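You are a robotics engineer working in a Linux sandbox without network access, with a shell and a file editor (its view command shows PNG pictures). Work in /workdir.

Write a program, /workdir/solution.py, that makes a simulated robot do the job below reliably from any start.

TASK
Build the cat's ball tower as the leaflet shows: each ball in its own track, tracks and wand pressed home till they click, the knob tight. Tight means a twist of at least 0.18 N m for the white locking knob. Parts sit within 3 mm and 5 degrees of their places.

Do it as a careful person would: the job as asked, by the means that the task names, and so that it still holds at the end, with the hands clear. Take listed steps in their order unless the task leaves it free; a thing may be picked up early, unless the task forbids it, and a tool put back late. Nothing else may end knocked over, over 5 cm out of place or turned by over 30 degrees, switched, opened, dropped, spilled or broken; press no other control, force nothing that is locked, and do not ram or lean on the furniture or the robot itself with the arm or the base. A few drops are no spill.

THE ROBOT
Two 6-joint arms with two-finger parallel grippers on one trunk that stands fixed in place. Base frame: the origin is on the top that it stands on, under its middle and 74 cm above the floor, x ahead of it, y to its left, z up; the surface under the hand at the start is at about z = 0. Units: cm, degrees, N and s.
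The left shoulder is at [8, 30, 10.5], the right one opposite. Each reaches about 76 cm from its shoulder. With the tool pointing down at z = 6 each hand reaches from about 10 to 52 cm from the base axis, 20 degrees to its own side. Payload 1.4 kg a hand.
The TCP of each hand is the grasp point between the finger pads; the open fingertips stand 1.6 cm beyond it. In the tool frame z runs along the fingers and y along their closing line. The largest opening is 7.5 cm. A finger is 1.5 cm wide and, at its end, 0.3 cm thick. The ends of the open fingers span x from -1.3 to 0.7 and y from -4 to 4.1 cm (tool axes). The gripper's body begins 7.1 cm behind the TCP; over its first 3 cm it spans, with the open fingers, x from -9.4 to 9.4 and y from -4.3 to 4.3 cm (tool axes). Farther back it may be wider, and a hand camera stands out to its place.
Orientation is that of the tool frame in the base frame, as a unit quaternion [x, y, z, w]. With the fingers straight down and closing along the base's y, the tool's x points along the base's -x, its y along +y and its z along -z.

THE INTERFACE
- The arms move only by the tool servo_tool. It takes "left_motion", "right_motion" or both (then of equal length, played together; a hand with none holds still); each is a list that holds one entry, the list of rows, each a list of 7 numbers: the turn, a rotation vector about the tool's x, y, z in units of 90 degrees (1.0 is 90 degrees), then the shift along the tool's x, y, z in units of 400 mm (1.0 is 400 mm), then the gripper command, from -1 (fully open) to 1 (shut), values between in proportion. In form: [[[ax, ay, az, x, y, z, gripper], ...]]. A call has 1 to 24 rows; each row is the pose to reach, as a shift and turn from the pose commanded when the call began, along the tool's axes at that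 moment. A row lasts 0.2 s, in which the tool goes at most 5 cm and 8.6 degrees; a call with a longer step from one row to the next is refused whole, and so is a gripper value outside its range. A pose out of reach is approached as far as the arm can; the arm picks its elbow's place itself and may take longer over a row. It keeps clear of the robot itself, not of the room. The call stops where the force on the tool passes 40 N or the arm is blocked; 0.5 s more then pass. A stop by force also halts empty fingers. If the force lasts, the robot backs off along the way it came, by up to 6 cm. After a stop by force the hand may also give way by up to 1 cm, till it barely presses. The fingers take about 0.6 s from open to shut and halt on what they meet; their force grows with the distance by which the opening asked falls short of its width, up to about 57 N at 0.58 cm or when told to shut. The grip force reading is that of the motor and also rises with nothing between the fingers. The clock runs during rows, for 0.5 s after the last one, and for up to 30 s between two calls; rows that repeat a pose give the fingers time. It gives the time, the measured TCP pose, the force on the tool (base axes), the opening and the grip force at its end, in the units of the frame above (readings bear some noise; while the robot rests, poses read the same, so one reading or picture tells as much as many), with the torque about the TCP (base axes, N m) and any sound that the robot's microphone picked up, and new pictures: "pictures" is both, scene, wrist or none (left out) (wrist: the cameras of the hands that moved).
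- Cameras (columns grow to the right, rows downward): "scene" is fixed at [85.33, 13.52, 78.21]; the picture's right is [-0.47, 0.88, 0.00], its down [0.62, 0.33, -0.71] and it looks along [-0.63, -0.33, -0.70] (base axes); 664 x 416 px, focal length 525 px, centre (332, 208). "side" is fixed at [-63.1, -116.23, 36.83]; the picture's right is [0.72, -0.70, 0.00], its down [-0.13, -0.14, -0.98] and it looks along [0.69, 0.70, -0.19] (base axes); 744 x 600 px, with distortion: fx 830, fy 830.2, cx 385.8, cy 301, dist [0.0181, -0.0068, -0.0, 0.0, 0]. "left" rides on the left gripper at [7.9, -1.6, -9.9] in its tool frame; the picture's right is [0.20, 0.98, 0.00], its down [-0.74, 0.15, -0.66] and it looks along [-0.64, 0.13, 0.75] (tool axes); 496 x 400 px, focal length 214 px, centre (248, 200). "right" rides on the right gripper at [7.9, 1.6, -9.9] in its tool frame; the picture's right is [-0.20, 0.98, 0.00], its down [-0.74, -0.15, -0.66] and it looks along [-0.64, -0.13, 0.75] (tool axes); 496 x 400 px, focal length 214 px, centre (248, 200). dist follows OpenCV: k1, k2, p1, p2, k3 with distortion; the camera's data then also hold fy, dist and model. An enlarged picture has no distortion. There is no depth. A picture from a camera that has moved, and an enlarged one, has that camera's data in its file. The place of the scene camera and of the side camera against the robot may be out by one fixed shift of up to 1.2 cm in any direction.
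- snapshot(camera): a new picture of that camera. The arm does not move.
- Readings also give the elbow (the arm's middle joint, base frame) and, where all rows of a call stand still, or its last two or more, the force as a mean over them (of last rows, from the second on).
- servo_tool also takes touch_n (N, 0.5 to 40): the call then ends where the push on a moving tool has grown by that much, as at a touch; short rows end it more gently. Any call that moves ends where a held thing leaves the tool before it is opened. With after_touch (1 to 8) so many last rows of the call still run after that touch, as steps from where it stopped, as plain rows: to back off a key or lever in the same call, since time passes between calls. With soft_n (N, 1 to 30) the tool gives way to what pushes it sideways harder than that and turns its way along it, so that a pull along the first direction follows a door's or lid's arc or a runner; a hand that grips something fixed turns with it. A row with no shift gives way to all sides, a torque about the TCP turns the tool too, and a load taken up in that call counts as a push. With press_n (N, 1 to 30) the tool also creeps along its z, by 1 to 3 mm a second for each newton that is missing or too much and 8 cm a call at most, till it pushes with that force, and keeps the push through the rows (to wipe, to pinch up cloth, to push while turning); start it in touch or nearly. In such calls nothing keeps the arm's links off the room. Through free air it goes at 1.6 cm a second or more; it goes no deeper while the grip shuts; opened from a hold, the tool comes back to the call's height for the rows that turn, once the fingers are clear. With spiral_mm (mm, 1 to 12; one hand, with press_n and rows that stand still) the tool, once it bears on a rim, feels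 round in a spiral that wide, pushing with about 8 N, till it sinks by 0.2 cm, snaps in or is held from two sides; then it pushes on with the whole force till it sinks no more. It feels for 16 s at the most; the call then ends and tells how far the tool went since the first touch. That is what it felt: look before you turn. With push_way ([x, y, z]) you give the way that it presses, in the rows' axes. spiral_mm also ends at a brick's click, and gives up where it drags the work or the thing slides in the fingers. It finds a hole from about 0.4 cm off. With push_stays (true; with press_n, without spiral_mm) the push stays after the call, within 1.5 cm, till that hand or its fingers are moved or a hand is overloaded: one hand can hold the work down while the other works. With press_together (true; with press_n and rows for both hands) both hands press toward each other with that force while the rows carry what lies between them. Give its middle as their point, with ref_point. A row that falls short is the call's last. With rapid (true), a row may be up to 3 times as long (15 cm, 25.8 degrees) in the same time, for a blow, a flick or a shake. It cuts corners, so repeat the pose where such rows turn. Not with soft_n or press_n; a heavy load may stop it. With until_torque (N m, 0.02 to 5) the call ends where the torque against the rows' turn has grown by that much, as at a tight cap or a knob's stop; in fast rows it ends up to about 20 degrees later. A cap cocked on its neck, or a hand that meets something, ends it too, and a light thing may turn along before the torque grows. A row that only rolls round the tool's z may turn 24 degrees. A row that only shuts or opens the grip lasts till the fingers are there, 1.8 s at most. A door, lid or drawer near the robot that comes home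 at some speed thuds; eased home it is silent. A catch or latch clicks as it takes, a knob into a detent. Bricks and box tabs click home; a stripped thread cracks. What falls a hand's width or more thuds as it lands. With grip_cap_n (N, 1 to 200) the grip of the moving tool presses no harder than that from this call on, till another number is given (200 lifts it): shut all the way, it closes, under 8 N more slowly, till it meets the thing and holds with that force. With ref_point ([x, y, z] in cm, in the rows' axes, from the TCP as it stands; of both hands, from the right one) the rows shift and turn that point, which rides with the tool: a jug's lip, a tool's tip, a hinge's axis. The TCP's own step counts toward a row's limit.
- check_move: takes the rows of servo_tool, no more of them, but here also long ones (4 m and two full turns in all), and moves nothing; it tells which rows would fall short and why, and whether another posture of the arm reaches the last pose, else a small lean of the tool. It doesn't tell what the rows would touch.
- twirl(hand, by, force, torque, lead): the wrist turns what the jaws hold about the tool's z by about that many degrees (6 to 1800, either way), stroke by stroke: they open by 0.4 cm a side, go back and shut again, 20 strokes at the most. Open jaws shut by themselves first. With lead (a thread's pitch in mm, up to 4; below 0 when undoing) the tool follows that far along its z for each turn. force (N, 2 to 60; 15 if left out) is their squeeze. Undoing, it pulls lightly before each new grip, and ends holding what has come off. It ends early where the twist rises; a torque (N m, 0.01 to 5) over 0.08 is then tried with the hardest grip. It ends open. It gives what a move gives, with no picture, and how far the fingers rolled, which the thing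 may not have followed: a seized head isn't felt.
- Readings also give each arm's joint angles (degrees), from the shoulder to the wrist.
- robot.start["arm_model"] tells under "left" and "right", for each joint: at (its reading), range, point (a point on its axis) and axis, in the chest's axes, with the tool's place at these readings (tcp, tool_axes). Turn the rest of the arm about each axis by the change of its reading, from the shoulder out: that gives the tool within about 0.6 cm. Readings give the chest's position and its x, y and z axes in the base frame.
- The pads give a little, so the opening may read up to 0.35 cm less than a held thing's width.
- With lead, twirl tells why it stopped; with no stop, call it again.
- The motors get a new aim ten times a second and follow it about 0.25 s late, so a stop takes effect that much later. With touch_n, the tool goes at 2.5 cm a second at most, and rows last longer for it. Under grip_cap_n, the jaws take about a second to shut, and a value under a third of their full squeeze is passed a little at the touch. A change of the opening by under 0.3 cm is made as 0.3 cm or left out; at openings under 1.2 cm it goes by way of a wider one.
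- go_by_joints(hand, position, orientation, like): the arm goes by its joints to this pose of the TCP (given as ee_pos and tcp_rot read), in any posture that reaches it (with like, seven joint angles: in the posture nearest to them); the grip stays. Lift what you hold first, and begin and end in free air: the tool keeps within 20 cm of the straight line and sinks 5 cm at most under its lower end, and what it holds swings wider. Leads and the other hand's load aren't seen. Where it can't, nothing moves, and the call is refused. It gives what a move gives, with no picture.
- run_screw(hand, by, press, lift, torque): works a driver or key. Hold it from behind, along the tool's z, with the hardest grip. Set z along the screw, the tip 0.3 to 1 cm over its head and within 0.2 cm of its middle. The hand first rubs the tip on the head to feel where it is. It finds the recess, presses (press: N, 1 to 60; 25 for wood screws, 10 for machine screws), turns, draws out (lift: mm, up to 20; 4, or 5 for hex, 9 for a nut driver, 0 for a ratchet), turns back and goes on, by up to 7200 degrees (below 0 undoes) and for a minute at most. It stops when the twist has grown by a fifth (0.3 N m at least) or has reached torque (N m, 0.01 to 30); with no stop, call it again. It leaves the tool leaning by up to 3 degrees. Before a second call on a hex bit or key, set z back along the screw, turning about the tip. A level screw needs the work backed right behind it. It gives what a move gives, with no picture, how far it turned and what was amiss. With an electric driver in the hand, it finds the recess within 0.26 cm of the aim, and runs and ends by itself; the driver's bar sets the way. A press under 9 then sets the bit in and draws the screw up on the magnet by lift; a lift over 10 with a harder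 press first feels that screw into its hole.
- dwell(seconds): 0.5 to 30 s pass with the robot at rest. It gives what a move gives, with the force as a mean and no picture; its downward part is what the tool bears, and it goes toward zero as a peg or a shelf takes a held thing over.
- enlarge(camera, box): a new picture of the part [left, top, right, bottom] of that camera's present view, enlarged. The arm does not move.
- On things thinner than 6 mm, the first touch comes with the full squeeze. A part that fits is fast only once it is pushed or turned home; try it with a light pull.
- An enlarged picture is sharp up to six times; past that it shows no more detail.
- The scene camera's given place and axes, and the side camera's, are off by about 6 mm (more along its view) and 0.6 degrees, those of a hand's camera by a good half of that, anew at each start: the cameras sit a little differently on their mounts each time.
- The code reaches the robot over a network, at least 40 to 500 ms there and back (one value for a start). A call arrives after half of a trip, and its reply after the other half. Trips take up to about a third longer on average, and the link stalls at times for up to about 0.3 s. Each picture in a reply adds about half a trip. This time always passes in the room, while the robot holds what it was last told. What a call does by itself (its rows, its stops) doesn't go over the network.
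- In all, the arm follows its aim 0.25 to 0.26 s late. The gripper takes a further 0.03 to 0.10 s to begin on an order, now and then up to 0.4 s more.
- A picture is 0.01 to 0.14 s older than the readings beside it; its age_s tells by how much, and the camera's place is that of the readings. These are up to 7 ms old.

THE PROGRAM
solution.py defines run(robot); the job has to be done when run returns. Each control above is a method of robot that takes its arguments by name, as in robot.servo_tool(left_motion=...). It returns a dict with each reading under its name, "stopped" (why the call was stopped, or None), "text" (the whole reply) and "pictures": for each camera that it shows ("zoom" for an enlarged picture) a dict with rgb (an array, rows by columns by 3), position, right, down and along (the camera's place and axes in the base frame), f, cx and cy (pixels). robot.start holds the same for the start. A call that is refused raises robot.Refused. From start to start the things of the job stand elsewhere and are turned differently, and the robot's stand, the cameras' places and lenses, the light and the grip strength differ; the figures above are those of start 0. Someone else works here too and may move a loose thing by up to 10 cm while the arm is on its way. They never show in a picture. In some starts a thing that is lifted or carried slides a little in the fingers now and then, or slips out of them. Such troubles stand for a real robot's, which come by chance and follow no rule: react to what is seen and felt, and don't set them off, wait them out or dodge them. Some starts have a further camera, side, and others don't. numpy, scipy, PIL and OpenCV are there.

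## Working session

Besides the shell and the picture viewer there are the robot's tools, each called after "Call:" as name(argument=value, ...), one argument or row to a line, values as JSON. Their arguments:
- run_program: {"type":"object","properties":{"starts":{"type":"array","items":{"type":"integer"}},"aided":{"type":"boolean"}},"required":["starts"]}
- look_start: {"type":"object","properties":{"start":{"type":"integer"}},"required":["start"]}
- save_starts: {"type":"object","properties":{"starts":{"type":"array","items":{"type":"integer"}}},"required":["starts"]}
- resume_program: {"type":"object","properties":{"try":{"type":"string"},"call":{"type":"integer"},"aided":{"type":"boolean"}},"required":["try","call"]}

Start 0 reads:
clock: 0.0
left_ee_pos: [39.85, 29.39, 11.06]
left_tcp_rot: [-0.004, 1.0, -0.008, -0.003]
left_ft_force: [0.2, -0.7, 0.0]
left_moment: [-0.03, -0.01, 0.0]
left_finger_gap: 7.5
left_grasp_force: 0.2
left_joint angles: [0.5, 25.1, 0.0, 77.3, 78.0, 89.1, 0.9]
left_elbow: [19.21, 29.9, 34.39]
right_ee_pos: [8.36, -64.23, 11.81]
right_tcp_rot: [0.011, 1.0, 0.008, -0.005]
right_ft_force: [-0.2, -1.1, 0.3]
right_moment: [-0.02, 0.02, -0.02]
right_finger_gap: 7.5
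right_grasp_force: 0.1
right_joint angles: [-78.7, 18.0, 0.0, 85.2, 77.7, 90.4, -77.5]
right_elbow: [8.0, -40.01, 35.61]
chest position: [-0.0, 0.01, 10.52]
chest axes: [[1.0, 0.0, 0.0], [0.0, 1.0, 0.0], [0.0, 0.0, 1.0]]
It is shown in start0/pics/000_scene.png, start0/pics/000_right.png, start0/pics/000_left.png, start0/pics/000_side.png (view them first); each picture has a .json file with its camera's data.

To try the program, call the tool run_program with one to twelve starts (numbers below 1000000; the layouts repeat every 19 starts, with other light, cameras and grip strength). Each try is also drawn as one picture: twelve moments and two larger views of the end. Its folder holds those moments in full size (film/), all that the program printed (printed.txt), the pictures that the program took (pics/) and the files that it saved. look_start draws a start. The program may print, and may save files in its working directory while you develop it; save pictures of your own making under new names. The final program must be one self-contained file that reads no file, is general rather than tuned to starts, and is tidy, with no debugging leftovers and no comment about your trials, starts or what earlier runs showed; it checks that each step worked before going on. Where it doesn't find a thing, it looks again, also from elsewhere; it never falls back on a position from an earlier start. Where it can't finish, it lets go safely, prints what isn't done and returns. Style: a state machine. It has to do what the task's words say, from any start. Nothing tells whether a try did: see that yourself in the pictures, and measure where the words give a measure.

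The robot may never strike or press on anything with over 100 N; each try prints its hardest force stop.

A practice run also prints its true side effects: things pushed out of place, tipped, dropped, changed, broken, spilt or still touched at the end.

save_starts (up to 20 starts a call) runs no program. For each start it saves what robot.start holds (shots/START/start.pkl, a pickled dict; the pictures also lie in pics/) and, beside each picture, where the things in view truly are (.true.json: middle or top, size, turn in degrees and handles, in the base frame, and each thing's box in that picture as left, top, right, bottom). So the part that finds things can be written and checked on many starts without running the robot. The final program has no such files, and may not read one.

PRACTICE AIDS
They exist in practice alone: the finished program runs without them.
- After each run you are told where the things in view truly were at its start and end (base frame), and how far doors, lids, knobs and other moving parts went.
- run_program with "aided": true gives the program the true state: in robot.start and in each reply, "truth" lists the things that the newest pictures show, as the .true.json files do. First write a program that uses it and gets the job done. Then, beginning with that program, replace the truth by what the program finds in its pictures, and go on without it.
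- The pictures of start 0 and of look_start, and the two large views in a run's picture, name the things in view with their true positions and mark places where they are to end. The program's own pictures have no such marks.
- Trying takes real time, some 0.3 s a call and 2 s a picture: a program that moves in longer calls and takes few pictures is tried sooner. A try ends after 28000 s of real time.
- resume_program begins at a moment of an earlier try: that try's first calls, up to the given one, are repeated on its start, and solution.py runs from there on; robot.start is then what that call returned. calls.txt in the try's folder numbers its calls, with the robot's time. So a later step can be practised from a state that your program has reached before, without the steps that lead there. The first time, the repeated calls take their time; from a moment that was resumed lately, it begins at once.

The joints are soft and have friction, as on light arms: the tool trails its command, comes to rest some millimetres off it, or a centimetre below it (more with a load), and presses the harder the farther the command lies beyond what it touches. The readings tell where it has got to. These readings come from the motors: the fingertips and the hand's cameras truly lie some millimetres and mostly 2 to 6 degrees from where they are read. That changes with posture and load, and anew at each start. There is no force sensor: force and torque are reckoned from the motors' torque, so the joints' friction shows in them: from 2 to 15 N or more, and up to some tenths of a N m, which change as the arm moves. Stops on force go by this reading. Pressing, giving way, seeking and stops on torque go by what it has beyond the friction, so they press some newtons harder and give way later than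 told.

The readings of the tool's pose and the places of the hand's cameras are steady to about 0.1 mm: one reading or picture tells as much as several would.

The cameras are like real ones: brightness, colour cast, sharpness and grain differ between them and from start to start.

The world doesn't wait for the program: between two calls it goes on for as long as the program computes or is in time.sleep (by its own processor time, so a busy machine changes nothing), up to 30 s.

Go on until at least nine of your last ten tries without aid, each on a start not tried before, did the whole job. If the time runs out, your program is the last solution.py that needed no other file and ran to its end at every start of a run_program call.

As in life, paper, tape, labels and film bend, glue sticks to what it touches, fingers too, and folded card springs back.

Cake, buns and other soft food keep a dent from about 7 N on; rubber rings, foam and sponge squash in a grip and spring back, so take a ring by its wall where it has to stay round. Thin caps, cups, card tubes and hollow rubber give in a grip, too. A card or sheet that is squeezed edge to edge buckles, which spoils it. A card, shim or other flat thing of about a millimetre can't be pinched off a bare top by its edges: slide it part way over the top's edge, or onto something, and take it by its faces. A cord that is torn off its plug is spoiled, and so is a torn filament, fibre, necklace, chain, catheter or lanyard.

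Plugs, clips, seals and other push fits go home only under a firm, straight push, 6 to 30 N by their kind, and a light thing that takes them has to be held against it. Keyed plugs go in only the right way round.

```bash
cd /workdir; ls -laR . | head -60; cat start0/pics/*.json; nproc; free -g; python3 -c "import cv2, scipy, numpy; print(cv2.__version__, scipy.__version__, numpy.__version__)"
```

```text
.:
total 16
drwxr-xr-x  4 agent agent 4096 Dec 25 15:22 .
drwxr-xr-x 22 root  root  4096 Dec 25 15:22 ..
drwxr-xr-x  2 agent agent 4096 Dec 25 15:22 pics
drwxr-xr-x  3 agent agent 4096 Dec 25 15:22 start0

./pics:
total 8
drwxr-xr-x 2 agent agent 4096 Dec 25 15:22 .
drwxr-xr-x 4 agent agent 4096 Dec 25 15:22 ..

./start0:
total 12
drwxr-xr-x 3 agent agent 4096 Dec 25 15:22 .
drwxr-xr-x 4 agent agent 4096 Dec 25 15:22 ..
drwxr-xr-x 2 agent agent 4096 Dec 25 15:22 pics

./start0/pics:
total 1660
drwxr-xr-x 2 agent agent   4096 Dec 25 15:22 .
drwxr-xr-x 3 agent agent   4096 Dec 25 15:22 ..
-rw-r--r-- 1 agent agent    195 Jan  1  1970 000_left.json
-rw-r--r-- 1 agent agent 229471 Jan  1  1970 000_left.png
-rw-r--r-- 1 agent agent    192 Jan  1  1970 000_right.json
-rw-r--r-- 1 agent agent 280926 Jan  1  1970 000_right.png
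-rw-r--r-- 1 agent agent    195 Jan  1  1970 000_scene.json
-rw-r--r-- 1 agent agent 443945 Jan  1  1970 000_scene.png
-rw-r--r-- 1 agent agent    268 Jan  1  1970 000_side.json
-rw-r--r-- 1 agent agent 709866 Jan  1  1970 000_side.png
{"position": [31.9, 27.87, 21.09], "right": [-0.2092, 0.9777, -0.0139], "down": [0.7412, 0.1679, 0.6499], "along": [0.6379, 0.1257, -0.7598], "f": 213.6, "cx": 248.0, "cy": 200.0, "age_s": 0.113}{"position": [0.6, -62.62, 21.92], "right": [0.2251, 0.9742, 0.0133], "down": [0.7406, -0.18, 0.6475], "along": [0.6332, -0.1359, -0.762], "f": 213.6, "cx": 248.0, "cy": 200.0, "age_s": 0.114}{"position": [85.33, 13.52, 78.21], "right": [-0.4692, 0.8831, 0.0], "down": [0.6197, 0.3292, -0.7124], "along": [-0.6292, -0.3343, -0.7017], "f": 524.7, "cx": 332.0, "cy": 208.0, "age_s": 0.117}{"position": [-63.1, -116.23, 36.83], "right": [0.7153, -0.6989, 0.0], "down": [-0.1319, -0.135, -0.982], "along": [0.6863, 0.7024, -0.1887], "f": 830.0, "cx": 385.8, "cy": 301.0, "fy": 830.2, "dist": [0.0181, -0.0068, -0.0, 0.0, 0], "model": "radial", "age_s": 0.113}2
               total        used        free      shared  buff/cache   available
Mem:               3           0           3           0           0           3
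Swap:              0           0           0
4.12.0 1.16.1 2.3.5
```

View /workdir/start0/pics/000_scene.png

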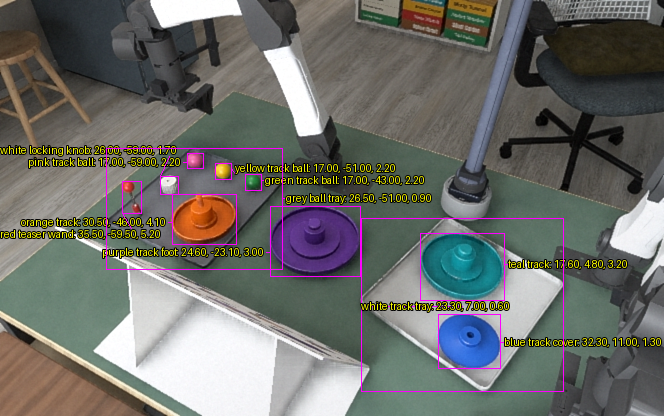

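View /workdir/start0/pics/000_left.png

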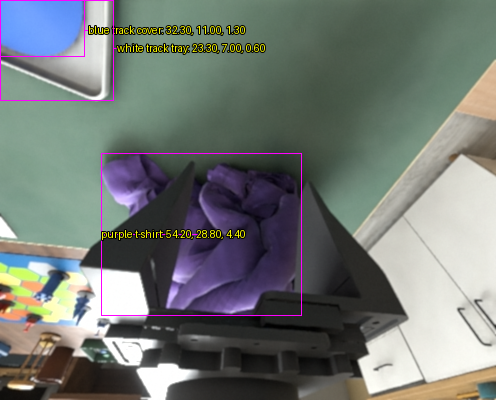

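View /workdir/start0/pics/000_right.png

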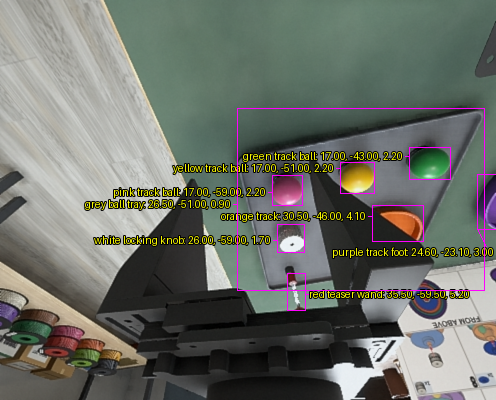

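View /workdir/start0/pics/000_side.png

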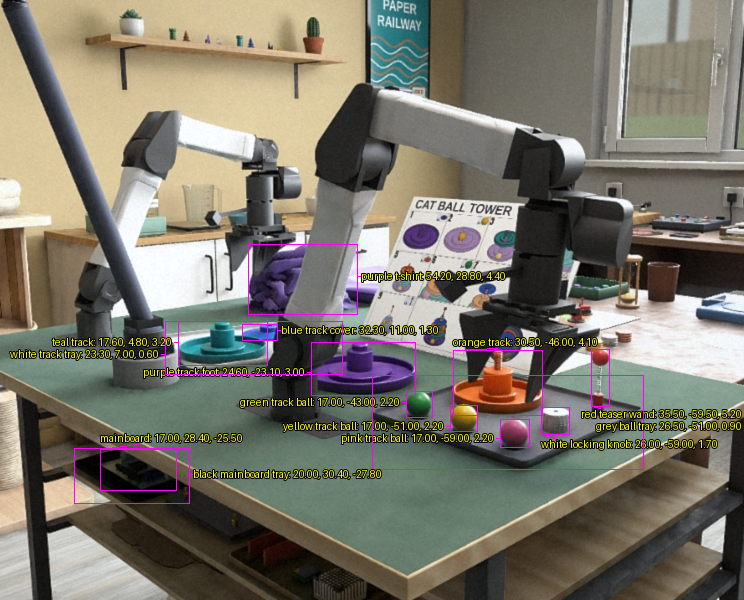

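Call:
save_starts(
  starts=[0,1,2,3,4,5,6,7,8,9,10,11,12,13,14,15,16,17,18],
)

```text
shots/0: start.pkl, pics/000_scene.true.json, pics/000_right.true.json, pics/000_left.true.json, pics/000_side.true.json
shots/1: start.pkl, pics/000_scene.true.json, pics/000_right.true.json, pics/000_left.true.json, pics/000_side.true.json
shots/2: start.pkl, pics/000_scene.true.json, pics/000_right.true.json, pics/000_left.true.json, pics/000_side.true.json
shots/3: start.pkl, pics/000_scene.true.json, pics/000_right.true.json, pics/000_left.true.json, pics/000_side.true.json
shots/4: start.pkl, pics/000_scene.true.json, pics/000_right.true.json, pics/000_left.true.json, pics/000_side.true.json
shots/5: start.pkl, pics/000_scene.true.json, pics/000_right.true.json, pics/000_left.true.json, pics/000_side.true.json
shots/6: start.pkl, pics/000_scene.true.json, pics/000_right.true.json, pics/000_left.true.json, pics/000_side.true.json
shots/7: start.pkl, pics/000_scene.true.json, pics/000_right.true.json, pics/000_left.true.json, pics/000_side.true.json
shots/8: start.pkl, pics/000_scene.true.json, pics/000_right.true.json, pics/000_left.true.json, pics/000_side.true.json
shots/9: start.pkl, pics/000_scene.true.json, pics/000_right.true.json, pics/000_left.true.json, pics/000_side.true.json
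shots/10: start.pkl, pics/000_scene.true.json, pics/000_right.true.json, pics/000_left.true.json, pics/000_side.true.json
shots/11: start.pkl, pics/000_scene.true.json, pics/000_right.true.json, pics/000_left.true.json, pics/000_side.true.json
shots/12: start.pkl, pics/000_scene.true.json, pics/000_right.true.json, pics/000_left.true.json, pics/000_side.true.json
shots/13: start.pkl, pics/000_scene.true.json, pics/000_right.true.json, pics/000_left.true.json, pics/000_side.true.json
shots/14: start.pkl, pics/000_scene.true.json, pics/000_right.true.json, pics/000_left.true.json, pics/000_side.true.json
shots/15: start.pkl, pics/000_scene.true.json, pics/000_right.true.json, pics/000_left.true.json, pics/000_side.true.json
shots/16: start.pkl, pics/000_scene.true.json, pics/000_right.true.json, pics/000_left.true.json, pics/000_side.true.json
shots/17: start.pkl, pics/000_scene.true.json, pics/000_right.true.json, pics/000_left.true.json, pics/000_side.true.json
shots/18: start.pkl, pics/000_scene.true.json, pics/000_right.true.json, pics/000_left.true.json, pics/000_side.true.json
```

```bash
cd /workdir; ls -R shots/0; cat shots/0/pics/000_scene.true.json; echo; python3 -c "
import pickle
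s=pickle.load(open('shots/0/start.pkl','rb'))
for k,v in s.items():
    if k=='pictures':
        for c,p in v.items(): print(c,{a:(b if a!='rgb' else b.shape) for a,b in p.items()})
    else: print(k,':',v)
"
```

```text
shots/0:
pics
start.pkl

shots/0/pics:
000_left.json
000_left.png
000_left.true.json
000_right.json
000_right.png
000_right.true.json
000_scene.json
000_scene.png
000_scene.true.json
000_side.json
000_side.png
000_side.true.json
{"time_s": 0.0, "things": [{"name": "purple track foot", "centre": [24.6, -23.1, 3.0], "size": [17.7, 17.7, 5.9], "yaw": -157.0, "tilt": 0, "foot_top_z": [0.0, 5.9], "box": [270, 206, 360, 276]}, {"name": "yellow track ball", "centre": [17.0, -51.0, 2.2], "size": [3.5, 3.5, 3.5], "yaw": -90.0, "tilt": 0, "foot_top_z": [0.4, 3.9], "box": [215, 163, 231, 179]}, {"name": "pink track ball", "centre": [17.0, -59.0, 2.2], "size": [3.5, 3.5, 3.5], "yaw": -90.0, "tilt": 0, "foot_top_z": [0.4, 3.9], "box": [187, 153, 203, 168]}, {"name": "green track ball", "centre": [17.0, -43.0, 2.2], "size": [3.5, 3.5, 3.5], "yaw": -90.0, "tilt": 0, "foot_top_z": [0.4, 3.9], "box": [245, 174, 261, 190]}, {"name": "blue track cover", "centre": [32.3, 11.0, 1.3], "size": [10.4, 10.4, 1.8], "yaw": -104.0, "tilt": 0, "foot_top_z": [0.4, 2.2], "box": [438, 314, 500, 368]}, {"name": "teal track", "centre": [17.6, 4.8, 3.2], "size": [15.3, 15.3, 5.6], "yaw": -104.0, "tilt": 0, "foot_top_z": [0.4, 6.0], "box": [420, 233, 504, 300]}, {"name": "orange track", "centre": [30.5, -46.0, 4.1], "size": [12.9, 12.9, 7.4], "yaw": -90.0, "tilt": 0, "foot_top_z": [0.4, 7.8], "box": [172, 194, 236, 244]}, {"name": "white locking knob", "centre": [26.0, -59.0, 1.7], "size": [3.4, 3.4, 2.5], "yaw": -90.0, "tilt": 0, "foot_top_z": [0.4, 2.9], "box": [160, 176, 178, 194]}, {"name":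 "red teaser wand", "centre": [35.5, -59.5, 5.2], "size": [2.4, 2.4, 9.0], "yaw": -90.0, "tilt": 0, "foot_top_z": [0.7, 9.7], "box": [122, 181, 141, 213]}, {"name": "purple t-shirt", "centre": [54.2, 28.8, 4.4], "corners": [[60.5, 36.3, 6.1], [45.2, 35.9, 0.3], [47.7, 14.0, 0.7], [62.6, 18.7, 0.2]], "top_z": 14.4, "own_corners": [[44.8, 28.0, 0.3], [55.2, 30.6, 0.2], [46.1, 15.9, 1.2], [47.3, 34.7, 0.1]], "lies_open": 0.12, "neck": [65.2, 25.6, 0.5]}, {"name": "grey ball tray", "centre": [26.5, -51.0, 0.9], "size": [26.0, 28.5, 1.7], "yaw": -90.0, "tilt": 0, "foot_top_z": [0.0, 1.7], "box": [106, 148, 282, 269]}, {"name": "white track tray", "centre": [23.3, 7.0, 0.6], "size": [26.0, 28.5, 1.2], "yaw": -104.0, "tilt": 0, "foot_top_z": [0.0, 1.2], "box": [361, 218, 563, 391]}, {"name": "mainboard", "centre": [17.0, 28.4, -25.5], "size": [17.0, 17.0, 3.4], "yaw": -90.0, "tilt": 0, "foot_top_z": [-27.2, -23.8]}, {"name": "black mainboard tray", "centre": [20.0, 30.4, -27.8], "size": [26.0, 28.5, 1.3], "yaw": -90.0, "tilt": 0, "foot_top_z": [-28.5, -27.2]}]}
stopped : None
text : clock: 0.0
left_ee_pos: [39.85, 29.39, 11.06]
left_tcp_rot: [-0.004, 1.0, -0.008, -0.003]
left_ft_force: [0.2, -0.7, 0.0]
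left_moment: [-0.03, -0.01, 0.0]
left_finger_gap: 7.5
left_grasp_force: 0.2
left_joint angles: [0.5, 25.1, 0.0, 77.3, 78.0, 89.1, 0.9]
left_elbow: [19.21, 29.9, 34.39]
right_ee_pos: [8.36, -64.23, 11.81]
right_tcp_rot: [0.011, 1.0, 0.008, -0.005]
right_ft_force: [-0.2, -1.1, 0.3]
right_moment: [-0.02, 0.02, -0.02]
right_finger_gap: 7.5
right_grasp_force: 0.1
right_joint angles: [-78.7, 18.0, 0.0, 85.2, 77.7, 90.4, -77.5]
right_elbow: [8.0, -40.01, 35.61]
chest position: [-0.0, 0.01, 10.52]
chest axes: [[1.0, 0.0, 0.0], [0.0, 1.0, 0.0], [0.0, 0.0, 1.0]]
clock : 0.0
left_ee_pos : [39.85, 29.39, 11.06]
left_tcp_rot : [-0.004, 1.0, -0.008, -0.003]
left_ft_force : [0.2, -0.7, 0.0]
left_moment : [-0.03, -0.01, 0.0]
left_finger_gap : 7.5
left_grasp_force : 0.2
left_joint angles : [0.5, 25.1, 0.0, 77.3, 78.0, 89.1, 0.9]
left_elbow : [19.21, 29.9, 34.39]
right_ee_pos : [8.36, -64.23, 11.81]
right_tcp_rot : [0.011, 1.0, 0.008, -0.005]
right_ft_force : [-0.2, -1.1, 0.3]
right_moment : [-0.02, 0.02, -0.02]
right_finger_gap : 7.5
right_grasp_force : 0.1
right_joint angles : [-78.7, 18.0, 0.0, 85.2, 77.7, 90.4, -77.5]
right_elbow : [8.0, -40.01, 35.61]
chest position : [-0.0, 0.01, 10.52]
chest axes : [[1.0, 0.0, 0.0], [0.0, 1.0, 0.0], [0.0, 0.0, 1.0]]
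scene {'position': array([85.33, 13.52, 78.21]), 'right': array([-0.4692,  0.8831,  0.    ]), 'down': array([ 0.6197,  0.3292, -0.7124]), 'along': array([-0.6292, -0.3343, -0.7017]), 'f': 524.7, 'cx': 332.0, 'cy': 208.0, 'age_s': 0.117, 'rgb': (416, 664, 3)}
right {'position': array([  0.6 , -62.62,  21.92]), 'right': array([0.2251, 0.9742, 0.0133]), 'down': array([ 0.7406, -0.18  ,  0.6475]), 'along': array([ 0.6332, -0.1359, -0.762 ]), 'f': 213.6, 'cx': 248.0, 'cy': 200.0, 'age_s': 0.114, 'rgb': (400, 496, 3)}
left {'position': array([31.9 , 27.87, 21.09]), 'right': array([-0.2092,  0.9777, -0.0139]), 'down': array([0.7412, 0.1679, 0.6499]), 'along': array([ 0.6379,  0.1257, -0.7598]), 'f': 213.6, 'cx': 248.0, 'cy': 200.0, 'age_s': 0.113, 'rgb': (400, 496, 3)}
side {'position': array([ -63.1 , -116.23,   36.83]), 'right': array([ 0.7153, -0.6989,  0.    ]), 'down': array([-0.1319, -0.135 , -0.982 ]), 'along': array([ 0.6863,  0.7024, -0.1887]), 'f': 830.0, 'cx': 385.8, 'cy': 301.0, 'fy': 830.2, 'dist': array([ 0.0181, -0.0068, -0.    ,  0.    ,  0.    ]), 'model': 'radial', 'age_s': 0.113, 'rgb': (600, 744, 3)}
arm_model : {'left': {'at': [0.48, 25.06, 0.0, 77.26, 78.03, 89.12, 0.94], 'range': [[-148.0, 173.0], [-88.0, 118.0], [0.0, 0.0], [2.0, 175.0], [-88.0, 88.0], [2.0, 178.0], [-118.0, 118.0]], 'point': [[6.0, 30.0, -4.09], [8.0, 29.98, 0.0], [8.0, 29.98, 0.0], [19.18, 29.89, 23.92], [44.39, 29.68, 24.56], [48.3, 29.65, 17.13], [44.33, 29.62, 13.63]], 'axis': [[0.0, 0.0, -1.0], [0.0084, 1.0, 0.0], [0.0, 0.0, 0.0], [0.0084, 1.0, 0.0], [0.0084, 1.0, 0.0], [0.9999, -0.0084, -0.006], [0.0062, 0.0154, 0.9999]], 'slides': [False, False, False, False, False, False, False], 'tcp': [39.85, 29.39, 0.56], 'tool_axes': [[-1.0, -0.008, 0.0063], [-0.0081, 0.9999, -0.0153], [-0.0062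, -0.0154, -0.9999]]}, 'right': {'at': [-78.68, 18.03, 0.0, 85.24, 77.73, 90.35, -77.45], 'range': [[-148.0, 173.0], [-88.0, 118.0], [0.0, 0.0], [2.0, 175.0], [-88.0, 88.0], [2.0, 178.0], [-118.0, 118.0]], 'point': [[6.0, -30.0, -4.09], [6.39, -31.96, 0.0], [6.39, -31.96, 0.0], [8.0, -39.97, 25.11], [12.95, -64.71, 25.32], [13.7, -68.45, 17.86], [12.89, -64.53, 14.39]], 'axis': [[0.0, 0.0, 1.0], [0.9806, 0.1963, 0.0], [0.0, 0.0, 0.0], [0.9806, 0.1963, 0.0], [0.9806, 0.1963, 0.0], [-0.1962, 0.9804, 0.0174], [-0.0095, 0.0158, -0.9998]], 'slides': [False, False, False, False, False, False, False], 'tcp': [8.36, -64.22, 1.34], 'tool_axes': [[-0.9997, 0.0213, 0.0098], [0.0214, 0.9997, 0.0156], [-0.0095, 0.0158, -0.9998]]}}
```

```bash
cd /workdir; python3 -c "
import json,pickle,glob
for i in range(19):
    s=pickle.load(open(f'shots/{i}/start.pkl','rb'))
    t=json.load(open(f'shots/{i}/pics/000_scene.true.json'))
    print('---',i,list(s['pictures'].keys()),s['left_ee_pos'],s['right_ee_pos'],s['chest position'],s['pictures']['scene']['position'],s['pictures']['scene']['rgb'].shape, s['pictures']['scene']['f'],s['pictures']['left']['rgb'].shape,s['pictures']['left']['f'])
    for th in t['things']:
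        print('   ',th['name'],th.get('centre'),th.get('size'),th.get('yaw'),'' if 'box' in th else 'NOBOX')
" > /tmp/o.txt; head -c 24000 /tmp/o.txt
python3 -c "
import cv2,numpy as np
ims=[cv2.resize(cv2.imread(f'/workdir/shots/{i}/pics/000_scene.png'),(664,416)) for i in range(19)]
ims.append(ims[0]*0)
for i,m in enumerate(ims): cv2.putText(m,str(i),(5,25),0,1,(0,255,255),2)
cv2.imwrite('/tmp/a.png',np.vstack([np.hstack(ims[r*3:r*3+3]) for r in range(3)]))
ims+= [ims[0]*0]
cv2.imwrite('/tmp/b.png',np.vstack([np.hstack(ims[r*3:r*3+3]) for r in range(3,7)]))
"
```

```text
--- 0 ['scene', 'right', 'left', 'side'] [39.85, 29.39, 11.06] [8.36, -64.23, 11.81] [-0.0, 0.01, 10.52] [85.33 13.52 78.21] (416, 664, 3) 524.7 (400, 496, 3) 213.6
    purple track foot [24.6, -23.1, 3.0] [17.7, 17.7, 5.9] -157.0 
    yellow track ball [17.0, -51.0, 2.2] [3.5, 3.5, 3.5] -90.0 
    pink track ball [17.0, -59.0, 2.2] [3.5, 3.5, 3.5] -90.0 
    green track ball [17.0, -43.0, 2.2] [3.5, 3.5, 3.5] -90.0 
    blue track cover [32.3, 11.0, 1.3] [10.4, 10.4, 1.8] -104.0 
    teal track [17.6, 4.8, 3.2] [15.3, 15.3, 5.6] -104.0 
    orange track [30.5, -46.0, 4.1] [12.9, 12.9, 7.4] -90.0 
    white locking knob [26.0, -59.0, 1.7] [3.4, 3.4, 2.5] -90.0 
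    red teaser wand [35.5, -59.5, 5.2] [2.4, 2.4, 9.0] -90.0 
    purple t-shirt [54.2, 28.8, 4.4] None None NOBOX
    grey ball tray [26.5, -51.0, 0.9] [26.0, 28.5, 1.7] -90.0 
    white track tray [23.3, 7.0, 0.6] [26.0, 28.5, 1.2] -104.0 
    mainboard [17.0, 28.4, -25.5] [17.0, 17.0, 3.4] -90.0 NOBOX
    black mainboard tray [20.0, 30.4, -27.8] [26.0, 28.5, 1.3] -90.0 NOBOX
--- 1 ['scene', 'right', 'left', 'side'] [39.71, 29.4, 11.25] [39.89, -29.32, 12.17] [0.02, 0.01, 10.5] [-25.22  94.34 112.8 ] (416, 664, 3) 571.5 (400, 496, 3) 213.6
    purple track foot [24.8, 13.3, 3.0] [17.7, 17.7, 5.9] -28.0 
    yellow track ball [17.8, -15.7, 2.2] [3.5, 3.5, 3.5] -88.0 
    pink track ball [18.0, -23.7, 2.2] [3.5, 3.5, 3.5] -88.0 
    green track ball [17.5, -7.7, 2.2] [3.5, 3.5, 3.5] -88.0 
    blue track cover [34.9, 55.2, 1.3] [10.4, 10.4, 1.8] -79.0 
    teal track [24.1, 43.5, 3.2] [15.3, 15.3, 5.6] -79.0 
    orange track [31.1, -10.3, 4.1] [12.9, 12.9, 7.4] -88.0 
    white locking knob [27.0, -23.4, 1.7] [3.4, 3.4, 2.5] -88.0 
    red teaser wand [36.5, -23.6, 5.2] [2.4, 2.4, 9.0] -88.0 
    grey ball tray [27.3, -15.4, 0.9] [26.0, 28.5, 1.7] -88.0 
    ball tower leaflet [57.8, 15.5, 13.3] [42.0, 19.3, 26.5] -89.0 
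    white track tray [28.3, 47.9, 0.6] [26.0, 28.5, 1.2] -79.0 
    purple t-shirt [59.2, 63.8, 4.4] None None 
    model tower [83.0, 33.0, 0.6] [4.0, 4.0, 4.6] -172.0 
--- 2 ['scene', 'right', 'left', 'side'] [39.88, 29.23, 11.39] [39.94, -29.37, 12.17] [0.01, -0.02, 10.52] [-32.58  79.7  106.68] (416, 664, 3) 571.5 (400, 496, 3) 213.6
    purple track foot [28.8, 8.1, 3.0] [17.7, 17.7, 5.9] -22.0 
    yellow track ball [21.5, -25.2, 2.2] [3.5, 3.5, 3.5] -90.0 
    pink track ball [21.5, -33.2, 2.2] [3.5, 3.5, 3.5] -90.0 
    green track ball [21.6, -17.2, 2.2] [3.5, 3.5, 3.5] -90.0 
    blue track cover [38.2, 42.0, 1.3] [10.4, 10.4, 1.8] -88.0 
    teal track [25.8, 32.0, 3.2] [15.3, 15.3, 5.6] -88.0 
    orange track [35.1, -20.3, 4.1] [12.9, 12.9, 7.4] -90.0 
    white locking knob [30.5, -33.3, 1.7] [3.4, 3.4, 2.5] -90.0 
    red teaser wand [40.0, -33.9, 5.2] [2.4, 2.4, 9.0] -90.0 
    grey ball tray [31.0, -25.3, 0.9] [26.0, 28.5, 1.7] -90.0 
    white track tray [30.6, 35.7, 0.6] [26.0, 28.5, 1.2] -88.0 
    ball tower leaflet [58.8, 5.0, 13.3] [42.0, 19.3, 26.5] -91.0 
    purple t-shirt [59.2, 53.8, 4.4] None None 
    teal lever tray [55.0, 55.4, -13.9] [26.0, 28.5, 2.1] -90.0 NOBOX
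    small white button [49.0, 62.9, -13.2] [2.7, 2.7, 2.8] -90.0 NOBOX
    model tower [83.0, 23.0, 0.6] [4.0, 4.0, 4.6] -172.0 
--- 3 ['scene', 'right', 'left', 'side'] [39.68, 29.27, 11.25] [39.83, -29.37, 12.14] [-0.01, -0.02, 10.5] [108.16  -1.81 116.16] (416, 664, 3) 571.5 (400, 496, 3) 213.6
    purple track foot [23.7, -21.9, 3.0] [17.7, 17.7, 5.9] -168.0 
    yellow track ball [18.4, -56.7, 2.2] [3.5, 3.5, 3.5] -73.0 
    pink track ball [20.7, -64.4, 2.2] [3.5, 3.5, 3.5] -73.0 
    green track ball [16.1, -49.1, 2.2] [3.5, 3.5, 3.5] -73.0 
    blue track cover [37.1, 14.4, 1.3] [10.4, 10.4, 1.8] -90.0 
    teal track [24.2, 5.0, 3.2] [15.3, 15.3, 5.6] -90.0 
    orange track [29.9, -48.1, 4.1] [12.9, 12.9, 7.4] -73.0 
    white locking knob [29.4, -61.8, 1.7] [3.4, 3.4, 2.5] -73.0 
    red teaser wand [38.6, -59.6, 5.2] [2.4, 2.4, 9.0] -73.0 
    ball tower leaflet [57.5, -25.3, 13.3] [42.0, 19.3, 26.5] -90.0 
    purple t-shirt [59.2, 23.8, 4.4] None None 
    white track tray [29.2, 8.4, 0.6] [26.0, 28.5, 1.2] -90.0 
    grey ball tray [27.5, -54.0, 0.9] [26.0, 28.5, 1.7] -73.0 
--- 4 ['scene', 'right', 'left', 'side'] [39.73, 29.35, 11.22] [16.63, -53.49, 12.17] [0.02, -0.01, 10.51] [-14.55  52.3   83.02] (416, 664, 3) 571.5 (400, 496, 3) 213.6
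    purple track foot [30.5, -5.6, 3.0] [17.7, 17.7, 5.9] 89.0 
    yellow track ball [20.0, -32.7, 2.2] [3.5, 3.5, 3.5] -97.0 
    pink track ball [19.0, -40.6, 2.2] [3.5, 3.5, 3.5] -97.0 
    green track ball [20.9, -24.7, 2.2] [3.5, 3.5, 3.5] -97.0 
    blue track cover [38.4, 29.4, 1.3] [10.4, 10.4, 1.8] -94.0 
    teal track [24.9, 20.9, 3.2] [15.3, 15.3, 5.6] -94.0 
    orange track [33.9, -29.2, 4.1] [12.9, 12.9, 7.4] -97.0 
    white locking knob [28.0, -41.6, 1.7] [3.4, 3.4, 2.5] -97.0 
    red teaser wand [37.4, -43.2, 5.2] [2.4, 2.4, 9.0] -97.0 
    white track tray [30.1, 24.0, 0.6] [26.0, 28.5, 1.2] -94.0 
    grey ball tray [29.4, -33.7, 0.9] [26.0, 28.5, 1.7] -97.0 
    purple t-shirt [59.2, 43.8, 4.4] None None 
    teal lever tray [55.0, 45.4, -13.9] [26.0, 28.5, 2.1] -90.0 NOBOX
    ball tower leaflet [57.6, -6.3, 13.3] [42.0, 19.3, 26.5] -90.0 
--- 5 ['scene', 'right', 'left', 'side'] [39.78, 29.46, 11.39] [16.73, -53.42, 12.27] [0.01, -0.01, 10.49] [-36.48  54.82  64.57] (416, 664, 3) 554.6 (400, 496, 3) 213.6
    purple track foot [23.7, -4.4, 3.0] [17.7, 17.7, 5.9] 127.0 
    yellow track ball [20.9, -32.7, 2.2] [3.5, 3.5, 3.5] -95.0 
    pink track ball [20.3, -40.7, 2.2] [3.5, 3.5, 3.5] -95.0 
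    green track ball [21.6, -24.8, 2.2] [3.5, 3.5, 3.5] -95.0 
    blue track cover [36.2, 34.5, 1.3] [10.4, 10.4, 1.8] -92.0 
    teal track [23.0, 25.4, 3.2] [15.3, 15.3, 5.6] -92.0 
    orange track [34.8, -28.9, 4.1] [12.9, 12.9, 7.4] -95.0 
    white locking knob [29.2, -41.5, 1.7] [3.4, 3.4, 2.5] -95.0 
    red teaser wand [38.7, -42.7, 5.2] [2.4, 2.4, 9.0] -95.0 
    white track tray [28.1, 28.8, 0.6] [26.0, 28.5, 1.2] -92.0 
    purple t-shirt [59.2, 43.8, 4.4] None None 
    grey ball tray [30.4, -33.5, 0.9] [26.0, 28.5, 1.7] -95.0 
    small white button [49.0, 45.4, -13.2] [2.7, 2.7, 2.8] -90.0 NOBOX
    teal lever tray [55.0, 45.4, -13.9] [26.0, 28.5, 2.1] -90.0 NOBOX
    dust washer [59.0, 45.4, -13.3] [3.8, 3.8, 0.2] -90.0 NOBOX
    small white button [49.0, 52.9, -13.2] [2.7, 2.7, 2.8] -90.0 NOBOX
--- 6 ['scene', 'right', 'left', 'side'] [39.7, 29.29, 11.23] [39.84, -29.39, 12.11] [0.0, -0.02, 10.5] [ 69.53 -54.98  93.54] (416, 664, 3) 519.3 (400, 496, 3) 213.6
    purple track foot [23.7, -30.1, 3.0] [17.7, 17.7, 5.9] -86.0 
    yellow track ball [21.3, -55.6, 2.2] [3.5, 3.5, 3.5] -89.0 
    pink track ball [21.4, -63.6, 2.2] [3.5, 3.5, 3.5] -89.0 
    green track ball [21.2, -47.6, 2.2] [3.5, 3.5, 3.5] -89.0 
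    blue track cover [37.2, 2.1, 1.3] [10.4, 10.4, 1.8] -109.0 
    teal track [22.0, -2.6, 3.2] [15.3, 15.3, 5.6] -109.0 
    orange track [34.7, -50.5, 4.1] [12.9, 12.9, 7.4] -89.0 
    white locking knob [30.4, -63.5, 1.7] [3.4, 3.4, 2.5] -89.0 
    red teaser wand [39.9, -63.9, 5.2] [2.4, 2.4, 9.0] -89.0 
    ball tower leaflet [57.9, -25.3, 13.3] [42.0, 19.3, 26.5] -90.0 
    purple t-shirt [59.2, 23.8, 4.4] None None 
    grey ball tray [30.8, -55.5, 0.9] [26.0, 28.5, 1.7] -89.0 
    white track tray [27.9, -1.0, 0.6] [26.0, 28.5, 1.2] -109.0 
    game token [80.0, -40.0, -0.3] [3.2, 3.2, 0.5] 90.0 NOBOX
    game token [80.0, -40.0, -0.8] [3.2, 3.2, 0.5] 60.0 NOBOX
    game token [80.0, -40.0, -1.2] [3.2, 3.2, 0.5] 30.0 NOBOX
--- 7 ['scene', 'right', 'left', 'side'] [39.85, 29.32, 11.25] [39.9, -29.35, 12.12] [-0.0, 0.0, 10.52] [ 95.12 -23.47  81.01] (416, 664, 3) 571.5 (400, 496, 3) 213.6
    purple track foot [27.8, -25.6, 3.0] [17.7, 17.7, 5.9] 47.0 
    yellow track ball [20.8, -55.8, 2.2] [3.5, 3.5, 3.5] -88.0 
    pink track ball [21.1, -63.8, 2.2] [3.5, 3.5, 3.5] -88.0 
    green track ball [20.5, -47.8, 2.2] [3.5, 3.5, 3.5] -88.0 
    blue track cover [32.9, 14.7, 1.3] [10.4, 10.4, 1.8] -72.0 
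    teal track [23.7, 1.7, 3.2] [15.3, 15.3, 5.6] -72.0 
    orange track [34.1, -50.3, 4.1] [12.9, 12.9, 7.4] -88.0 
    white locking knob [30.1, -63.5, 1.7] [3.4, 3.4, 2.5] -88.0 
    red teaser wand [39.6, -63.6, 5.2] [2.4, 2.4, 9.0] -88.0 
    ball tower leaflet [58.5, -29.6, 13.3] [42.0, 19.3, 26.5] -91.0 
    purple t-shirt [59.2, 23.8, 4.4] None None 
    white track tray [27.3, 6.6, 0.6] [26.0, 28.5, 1.2] -72.0 
    grey ball tray [30.3, -55.4, 0.9] [26.0, 28.5, 1.7] -88.0 
--- 8 ['scene', 'right', 'left', 'side'] [39.74, 29.3, 11.27] [39.84, -29.38, 12.13] [0.01, 0.0, 10.52] [71.95 35.01 92.66] (416, 664, 3) 428.7 (400, 496, 3) 213.6
    purple track foot [28.7, 11.6, 3.0] [17.7, 17.7, 5.9] 124.0 
    yellow track ball [18.7, -15.5, 2.2] [3.5, 3.5, 3.5] -91.0 
    pink track ball [18.6, -23.5, 2.2] [3.5, 3.5, 3.5] -91.0 
    green track ball [18.8, -7.5, 2.2] [3.5, 3.5, 3.5] -91.0 
    blue track cover [38.9, 46.2, 1.3] [10.4, 10.4, 1.8] -92.0 
    teal track [25.7, 37.3, 3.2] [15.3, 15.3, 5.6] -92.0 
    orange track [32.2, -10.6, 4.1] [12.9, 12.9, 7.4] -91.0 
    white locking knob [27.6, -23.6, 1.7] [3.4, 3.4, 2.5] -91.0 
    red teaser wand [37.1, -24.2, 5.2] [2.4, 2.4, 9.0] -91.0 
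    white track tray [30.9, 40.6, 0.6] [26.0, 28.5, 1.2] -92.0 
    grey ball tray [28.2, -15.6, 0.9] [26.0, 28.5, 1.7] -91.0 
    ball tower leaflet [58.4, 14.3, 13.3] [42.0, 19.3, 26.5] -90.0 
    purple t-shirt [59.2, 63.8, 4.4] None None 
    model tower [83.0, 33.0, 0.6] [4.0, 4.0, 4.6] -172.0 NOBOX
--- 9 ['scene', 'right', 'left', 'side'] [39.8, 29.29, 11.29] [39.84, -29.4, 12.13] [0.01, 0.01, 10.5] [97.06 35.18 72.01] (416, 664, 3) 553.2 (400, 496, 3) 213.6
    purple track foot [24.4, 17.8, 3.0] [17.7, 17.7, 5.9] 33.0 
    yellow track ball [18.7, -15.8, 2.2] [3.5, 3.5, 3.5] -82.0 
    pink track ball [19.8, -23.8, 2.2] [3.5, 3.5, 3.5] -82.0 
    green track ball [17.6, -7.9, 2.2] [3.5, 3.5, 3.5] -82.0 
    blue track cover [38.8, 52.0, 1.3] [10.4, 10.4, 1.8] -92.0 
    teal track [25.7, 43.1, 3.2] [15.3, 15.3, 5.6] -92.0 
    orange track [31.3, -9.0, 4.1] [12.9, 12.9, 7.4] -82.0 
    white locking knob [28.7, -22.5, 1.7] [3.4, 3.4, 2.5] -82.0 
    red teaser wand [38.2, -21.7, 5.2] [2.4, 2.4, 9.0] -82.0 
    ball tower leaflet [57.2, 15.7, 13.3] [42.0, 19.3, 26.5] -91.0 
    white track tray [30.8, 46.3, 0.6] [26.0, 28.5, 1.2] -92.0 
    grey ball tray [28.1, -14.5, 0.9] [26.0, 28.5, 1.7] -82.0 
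    purple t-shirt [59.2, 63.8, 4.4] None None 
    test frame [25.0, 37.8, -26.7] [21.0, 21.0, 3.6] -90.0 NOBOX
    red memory module [19.5, 19.7, -26.4] [0.6, 13.3, 3.3] -90.0 NOBOX
    red memory module [19.5, 15.7, -26.4] [0.6, 13.3, 3.3] -90.0 NOBOX
--- 10 ['scene', 'right', 'left', 'side'] [39.76, 29.34, 10.56] [39.79, -29.32, 12.05] [-0.01, -0.0, 10.49] [73.7  29.04 95.55] (416, 664, 3) 449.5 (400, 496, 3) 213.6
    purple track foot [30.4, 16.8, 3.0] [17.7, 17.7, 5.9] 30.0 
    yellow track ball [17.1, -14.9, 2.2] [3.5, 3.5, 3.5] -89.0 
    pink track ball [17.3, -22.9, 2.2] [3.5, 3.5, 3.5] -89.0 
    green track ball [17.0, -6.9, 2.2] [3.5, 3.5, 3.5] -89.0 
    blue track cover [38.2, 50.3, 1.3] [10.4, 10.4, 1.8] -96.0 
    teal track [24.5, 42.3, 3.2] [15.3, 15.3, 5.6] -96.0 
    orange track [30.5, -9.7, 4.1] [12.9, 12.9, 7.4] -89.0 
    white locking knob [26.3, -22.7, 1.7] [3.4, 3.4, 2.5] -89.0 
    red teaser wand [35.8, -23.1, 5.2] [2.4, 2.4, 9.0] -89.0 
    white track tray [29.8, 45.2, 0.6] [26.0, 28.5, 1.2] -96.0 
    grey ball tray [26.6, -14.7, 0.9] [26.0, 28.5, 1.7] -89.0 
    ball tower leaflet [58.2, 14.3, 13.3] [42.0, 19.3, 26.5] -89.0 
    purple t-shirt [59.2, 63.8, 4.4] None None NOBOX
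    model tower [83.0, 33.0, 0.6] [4.0, 4.0, 4.6] -172.0 NOBOX
--- 11 ['scene', 'right', 'left', 'side'] [39.79, 29.3, 10.75] [39.81, -29.41, 12.05] [-0.01, 0.0, 10.5] [-49.79 115.58 136.12] (416, 664, 3) 571.5 (400, 496, 3) 213.6
    purple track foot [26.2, 14.2, 3.0] [17.7, 17.7, 5.9] -86.0 
    yellow track ball [19.5, -14.2, 2.2] [3.5, 3.5, 3.5] -92.0 
    pink track ball [19.1, -22.2, 2.2] [3.5, 3.5, 3.5] -92.0 
    green track ball [19.8, -6.2, 2.2] [3.5, 3.5, 3.5] -92.0 
    blue track cover [34.4, 55.4, 1.3] [10.4, 10.4, 1.8] -86.0 
    teal track [22.3, 45.0, 3.2] [15.3, 15.3, 5.6] -86.0 
    orange track [33.1, -9.7, 4.1] [12.9, 12.9, 7.4] -92.0 
    white locking knob [28.1, -22.5, 1.7] [3.4, 3.4, 2.5] -92.0 
    red teaser wand [37.6, -23.4, 5.2] [2.4, 2.4, 9.0] -92.0 
    ball tower leaflet [58.3, 17.0, 13.3] [42.0, 19.3, 26.5] -87.0 
    grey ball tray [28.9, -14.6, 0.9] [26.0, 28.5, 1.7] -92.0 
    white track tray [27.0, 48.8, 0.6] [26.0, 28.5, 1.2] -86.0 
    purple t-shirt [59.2, 63.8, 4.4] None None 
    model tower [83.0, 33.0, 0.6] [4.0, 4.0, 4.6] -172.0 
--- 12 ['scene', 'right', 'left', 'side'] [39.81, 29.32, 11.22] [39.81, -29.36, 12.1] [-0.0, 0.0, 10.51] [ 98.19 -83.7  103.87] (416, 664, 3) 571.5 (400, 496, 3) 213.6
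    purple track foot [24.0, -24.3, 3.0] [17.7, 17.7, 5.9] 172.0 
    yellow track ball [18.2, -57.3, 2.2] [3.5, 3.5, 3.5] -77.0 
    pink track ball [19.9, -65.1, 2.2] [3.5, 3.5, 3.5] -77.0 
    green track ball [16.4, -49.5, 2.2] [3.5, 3.5, 3.5] -77.0 
    blue track cover [36.6, 8.8, 1.3] [10.4, 10.4, 1.8] -106.0 
    teal track [21.6, 3.3, 3.2] [15.3, 15.3, 5.6] -106.0 
    orange track [30.3, -49.5, 4.1] [12.9, 12.9, 7.4] -77.0 
    white locking knob [28.7, -63.2, 1.7] [3.4, 3.4, 2.5] -77.0 
    red teaser wand [38.1, -61.6, 5.2] [2.4, 2.4, 9.0] -77.0 
    ball tower leaflet [57.0, -22.9, 13.3] [42.0, 19.3, 26.5] -89.0 
    purple t-shirt [59.2, 23.8, 4.4] None None 
    white track tray [27.4, 5.2, 0.6] [26.0, 28.5, 1.2] -106.0 
    teal lever tray [55.0, 25.4, -13.9] [26.0, 28.5, 2.1] -90.0 
    white button tray [55.0, -29.8, -14.4] [26.0, 28.5, 1.2] -90.0 
    grey ball tray [27.4, -55.3, 0.9] [26.0, 28.5, 1.7] -77.0 
    game token [80.0, -40.0, -0.3] [3.2, 3.2, 0.5] 90.0 NOBOX
--- 13 ['scene', 'right', 'left', 'side'] [39.69, 29.36, 11.25] [39.92, -29.42, 12.11] [0.01, -0.0, 10.52] [100.51  31.96  64.56] (416, 664, 3) 571.5 (400, 496, 3) 213.6
    purple track foot [25.0, 15.8, 3.0] [17.7, 17.7, 5.9] 147.0 
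    yellow track ball [19.9, -14.4, 2.2] [3.5, 3.5, 3.5] -96.0 
    pink track ball [19.1, -22.3, 2.2] [3.5, 3.5, 3.5] -96.0 
    green track ball [20.7, -6.4, 2.2] [3.5, 3.5, 3.5] -96.0 
    blue track cover [37.6, 49.4, 1.3] [10.4, 10.4, 1.8] -98.0 
    teal track [23.6, 41.8, 3.2] [15.3, 15.3, 5.6] -98.0 
    orange track [33.9, -10.7, 4.1] [12.9, 12.9, 7.4] -96.0 
    white locking knob [28.1, -23.2, 1.7] [3.4, 3.4, 2.5] -96.0 
    red teaser wand [37.5, -24.7, 5.2] [2.4, 2.4, 9.0] -96.0 
    grey ball tray [29.4, -15.3, 0.9] [26.0, 28.5, 1.7] -96.0 
    white track tray [29.0, 44.6, 0.6] [26.0, 28.5, 1.2] -98.0 
    ball tower leaflet [56.4, 14.1, 13.3] [42.0, 19.3, 26.5] -91.0 
    purple t-shirt [59.2, 63.8, 4.4] None None NOBOX
    model tower [83.0, 33.0, 0.6] [4.0, 4.0, 4.6] -172.0 NOBOX
--- 14 ['scene', 'right', 'left', 'side'] [39.85, 29.26, 11.25] [39.78, -29.32, 12.12] [0.0, -0.01, 10.49] [ -44.07 -104.     92.75] (416, 664, 3) 571.5 (400, 496, 3) 213.6
    purple track foot [29.0, -23.5, 3.0] [17.7, 17.7, 5.9] 26.0 
    yellow track ball [19.3, -53.8, 2.2] [3.5, 3.5, 3.5] -86.0 
    pink track ball [19.8, -61.8, 2.2] [3.5, 3.5, 3.5] -86.0 
    green track ball [18.7, -45.8, 2.2] [3.5, 3.5, 3.5] -86.0 
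    blue track cover [34.7, 10.8, 1.3] [10.4, 10.4, 1.8] -93.0 
    teal track [21.3, 2.1, 3.2] [15.3, 15.3, 5.6] -93.0 
    orange track [32.4, -47.8, 4.1] [12.9, 12.9, 7.4] -86.0 
    white locking knob [28.8, -61.1, 1.7] [3.4, 3.4, 2.5] -86.0 
    red teaser wand [38.3, -60.9, 5.2] [2.4, 2.4, 9.0] -86.0 
    ball tower leaflet [56.1, -28.0, 13.3] [42.0, 19.3, 26.5] -87.0 
    purple t-shirt [59.2, 23.8, 4.4] None None 
    grey ball tray [28.7, -53.1, 0.9] [26.0, 28.5, 1.7] -86.0 
    white track tray [26.5, 5.3, 0.6] [26.0, 28.5, 1.2] -93.0 
    beige component tray [25.0, -29.8, -27.6] [26.0, 28.5, 1.8] -90.0 NOBOX
    game token [80.0, -40.0, -0.3] [3.2, 3.2, 0.5] 90.0 
    game token [80.0, -40.0, -0.8] [3.2, 3.2, 0.5] 60.0 NOBOX
--- 15 ['scene', 'right', 'left', 'side'] [39.82, 29.24, 11.29] [39.89, -29.52, 12.1] [-0.0, -0.01, 10.5] [-17.08  92.98 117.17] (416, 664, 3) 571.5 (400, 496, 3) 213.6
    purple track foot [28.9, 17.9, 3.0] [17.7, 17.7, 5.9] 172.0 
    yellow track ball [19.5, -13.7, 2.2] [3.5, 3.5, 3.5] -91.0 
    pink track ball [19.4, -21.7, 2.2] [3.5, 3.5, 3.5] -91.0 
    green track ball [19.6, -5.7, 2.2] [3.5, 3.5, 3.5] -91.0 
    blue track cover [36.7, 54.9, 1.3] [10.4, 10.4, 1.8] -85.0 
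    teal track [24.7, 44.4, 3.2] [15.3, 15.3, 5.6] -85.0 
    orange track [33.1, -8.9, 4.1] [12.9, 12.9, 7.4] -91.0 
    white locking knob [28.4, -21.8, 1.7] [3.4, 3.4, 2.5] -91.0 
    red teaser wand [37.9, -22.5, 5.2] [2.4, 2.4, 9.0] -91.0 
    ball tower leaflet [57.2, 17.1, 13.3] [42.0, 19.3, 26.5] -90.0 
    grey ball tray [29.0, -13.9, 0.9] [26.0, 28.5, 1.7] -91.0 
    white track tray [29.4, 48.3, 0.6] [26.0, 28.5, 1.2] -85.0 
    purple t-shirt [59.2, 63.8, 4.4] None None 
    model tower [83.0, 33.0, 0.6] [4.0, 4.0, 4.6] -172.0 
--- 16 ['scene', 'right', 'left', 'side'] [39.84, 29.38, 11.2] [39.89, -29.3, 12.1] [-0.02, -0.0, 10.5] [ 83.99 -57.48  77.8 ] (416, 664, 3) 548.8 (400, 496, 3) 213.6
    purple track foot [24.1, -21.9, 3.0] [17.7, 17.7, 5.9] 10.0 
    yellow track ball [18.3, -53.2, 2.2] [3.5, 3.5, 3.5] -100.0 
    pink track ball [16.9, -61.1, 2.2] [3.5, 3.5, 3.5] -100.0 
    green track ball [19.7, -45.3, 2.2] [3.5, 3.5, 3.5] -100.0 
    blue track cover [36.3, 13.2, 1.3] [10.4, 10.4, 1.8] -102.0 
    teal track [21.9, 6.5, 3.2] [15.3, 15.3, 5.6] -102.0 
    orange track [32.5, -50.6, 4.1] [12.9, 12.9, 7.4] -100.0 
    white locking knob [25.8, -62.6, 1.7] [3.4, 3.4, 2.5] -100.0 
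    red teaser wand [35.1, -64.7, 5.2] [2.4, 2.4, 9.0] -100.0 
    ball tower leaflet [57.3, -26.2, 13.3] [42.0, 19.3, 26.5] -92.0 
    purple t-shirt [59.2, 23.8, 4.4] None None 
    white track tray [27.5, 8.9, 0.6] [26.0, 28.5, 1.2] -102.0 
    teal lever tray [55.0, 25.4, -13.9] [26.0, 28.5, 2.1] -90.0 
    grey ball tray [27.7, -54.8, 0.9] [26.0, 28.5, 1.7] -100.0 
    mainboard [22.0, 23.4, -25.5] [17.0, 17.0, 3.4] -90.0 NOBOX
    black mainboard tray [25.0, 25.4, -27.8] [26.0, 28.5, 1.3] -90.0 NOBOX
--- 17 ['scene', 'right', 'left', 'side'] [39.75, 29.38, 10.83] [39.87, -29.3, 12.09] [-0.0, -0.0, 10.5] [-41.07 -97.44 102.2 ] (416, 664, 3) 571.5 (400, 496, 3) 213.6
    purple track foot [29.2, -28.4, 3.0] [17.7, 17.7, 5.9] -15.0 
    yellow track ball [21.5, -56.2, 2.2] [3.5, 3.5, 3.5] -88.0 
    pink track ball [21.8, -64.2, 2.2] [3.5, 3.5, 3.5] -88.0 
    green track ball [21.3, -48.2, 2.2] [3.5, 3.5, 3.5] -88.0 
    blue track cover [35.8, 10.6, 1.3] [10.4, 10.4, 1.8] -104.0 
    teal track [21.0, 4.6, 3.2] [15.3, 15.3, 5.6] -104.0 
    orange track [34.9, -50.8, 4.1] [12.9, 12.9, 7.4] -88.0 
    white locking knob [30.8, -63.9, 1.7] [3.4, 3.4, 2.5] -88.0 
    red teaser wand [40.3, -64.2, 5.2] [2.4, 2.4, 9.0] -88.0 
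    ball tower leaflet [57.1, -25.7, 13.3] [42.0, 19.3, 26.5] -90.0 
    purple t-shirt [59.2, 23.8, 4.4] None None 
    white track tray [26.7, 6.7, 0.6] [26.0, 28.5, 1.2] -104.0 
    grey ball tray [31.0, -55.9, 0.9] [26.0, 28.5, 1.7] -88.0 
    game token [80.0, -40.0, -0.3] [3.2, 3.2, 0.5] 90.0 
    game token [80.0, -40.0, -0.8] [3.2, 3.2, 0.5] 60.0 NOBOX
    game token [80.0, -40.0, -1.2] [3.2, 3.2, 0.5] 30.0 NOBOX
--- 18 ['scene', 'right', 'left', 'side'] [39.76, 29.44, 11.34] [8.34, -64.2, 11.76] [-0.02, 0.01, 10.5] [-13.46  43.43  82.37] (416, 664, 3) 571.5 (400, 496, 3) 213.6
    purple track foot [29.8, -23.1, 3.0] [17.7, 17.7, 5.9] 140.0 
    yellow track ball [19.9, -51.5, 2.2] [3.5, 3.5, 3.5] -101.0 
    pink track ball [18.4, -59.4, 2.2] [3.5, 3.5, 3.5] -101.0 
    green track ball [21.5, -43.7, 2.2] [3.5, 3.5, 3.5] -101.0 
    blue track cover [35.5, 10.8, 1.3] [10.4, 10.4, 1.8] -101.0 
    teal track [21.1, 3.9, 3.2] [15.3, 15.3, 5.6] -101.0 
    orange track [34.1, -49.2, 4.1] [12.9, 12.9, 7.4] -101.0 
    white locking knob [27.2, -61.1, 1.7] [3.4, 3.4, 2.5] -101.0 
    red teaser wand [36.4, -63.5, 5.2] [2.4, 2.4, 9.0] -101.0 
    purple t-shirt [59.2, 23.8, 4.4] None None 
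    grey ball tray [29.2, -53.4, 0.9] [26.0, 28.5, 1.7] -101.0 
    white track tray [26.7, 6.4, 0.6] [26.0, 28.5, 1.2] -101.0 
```

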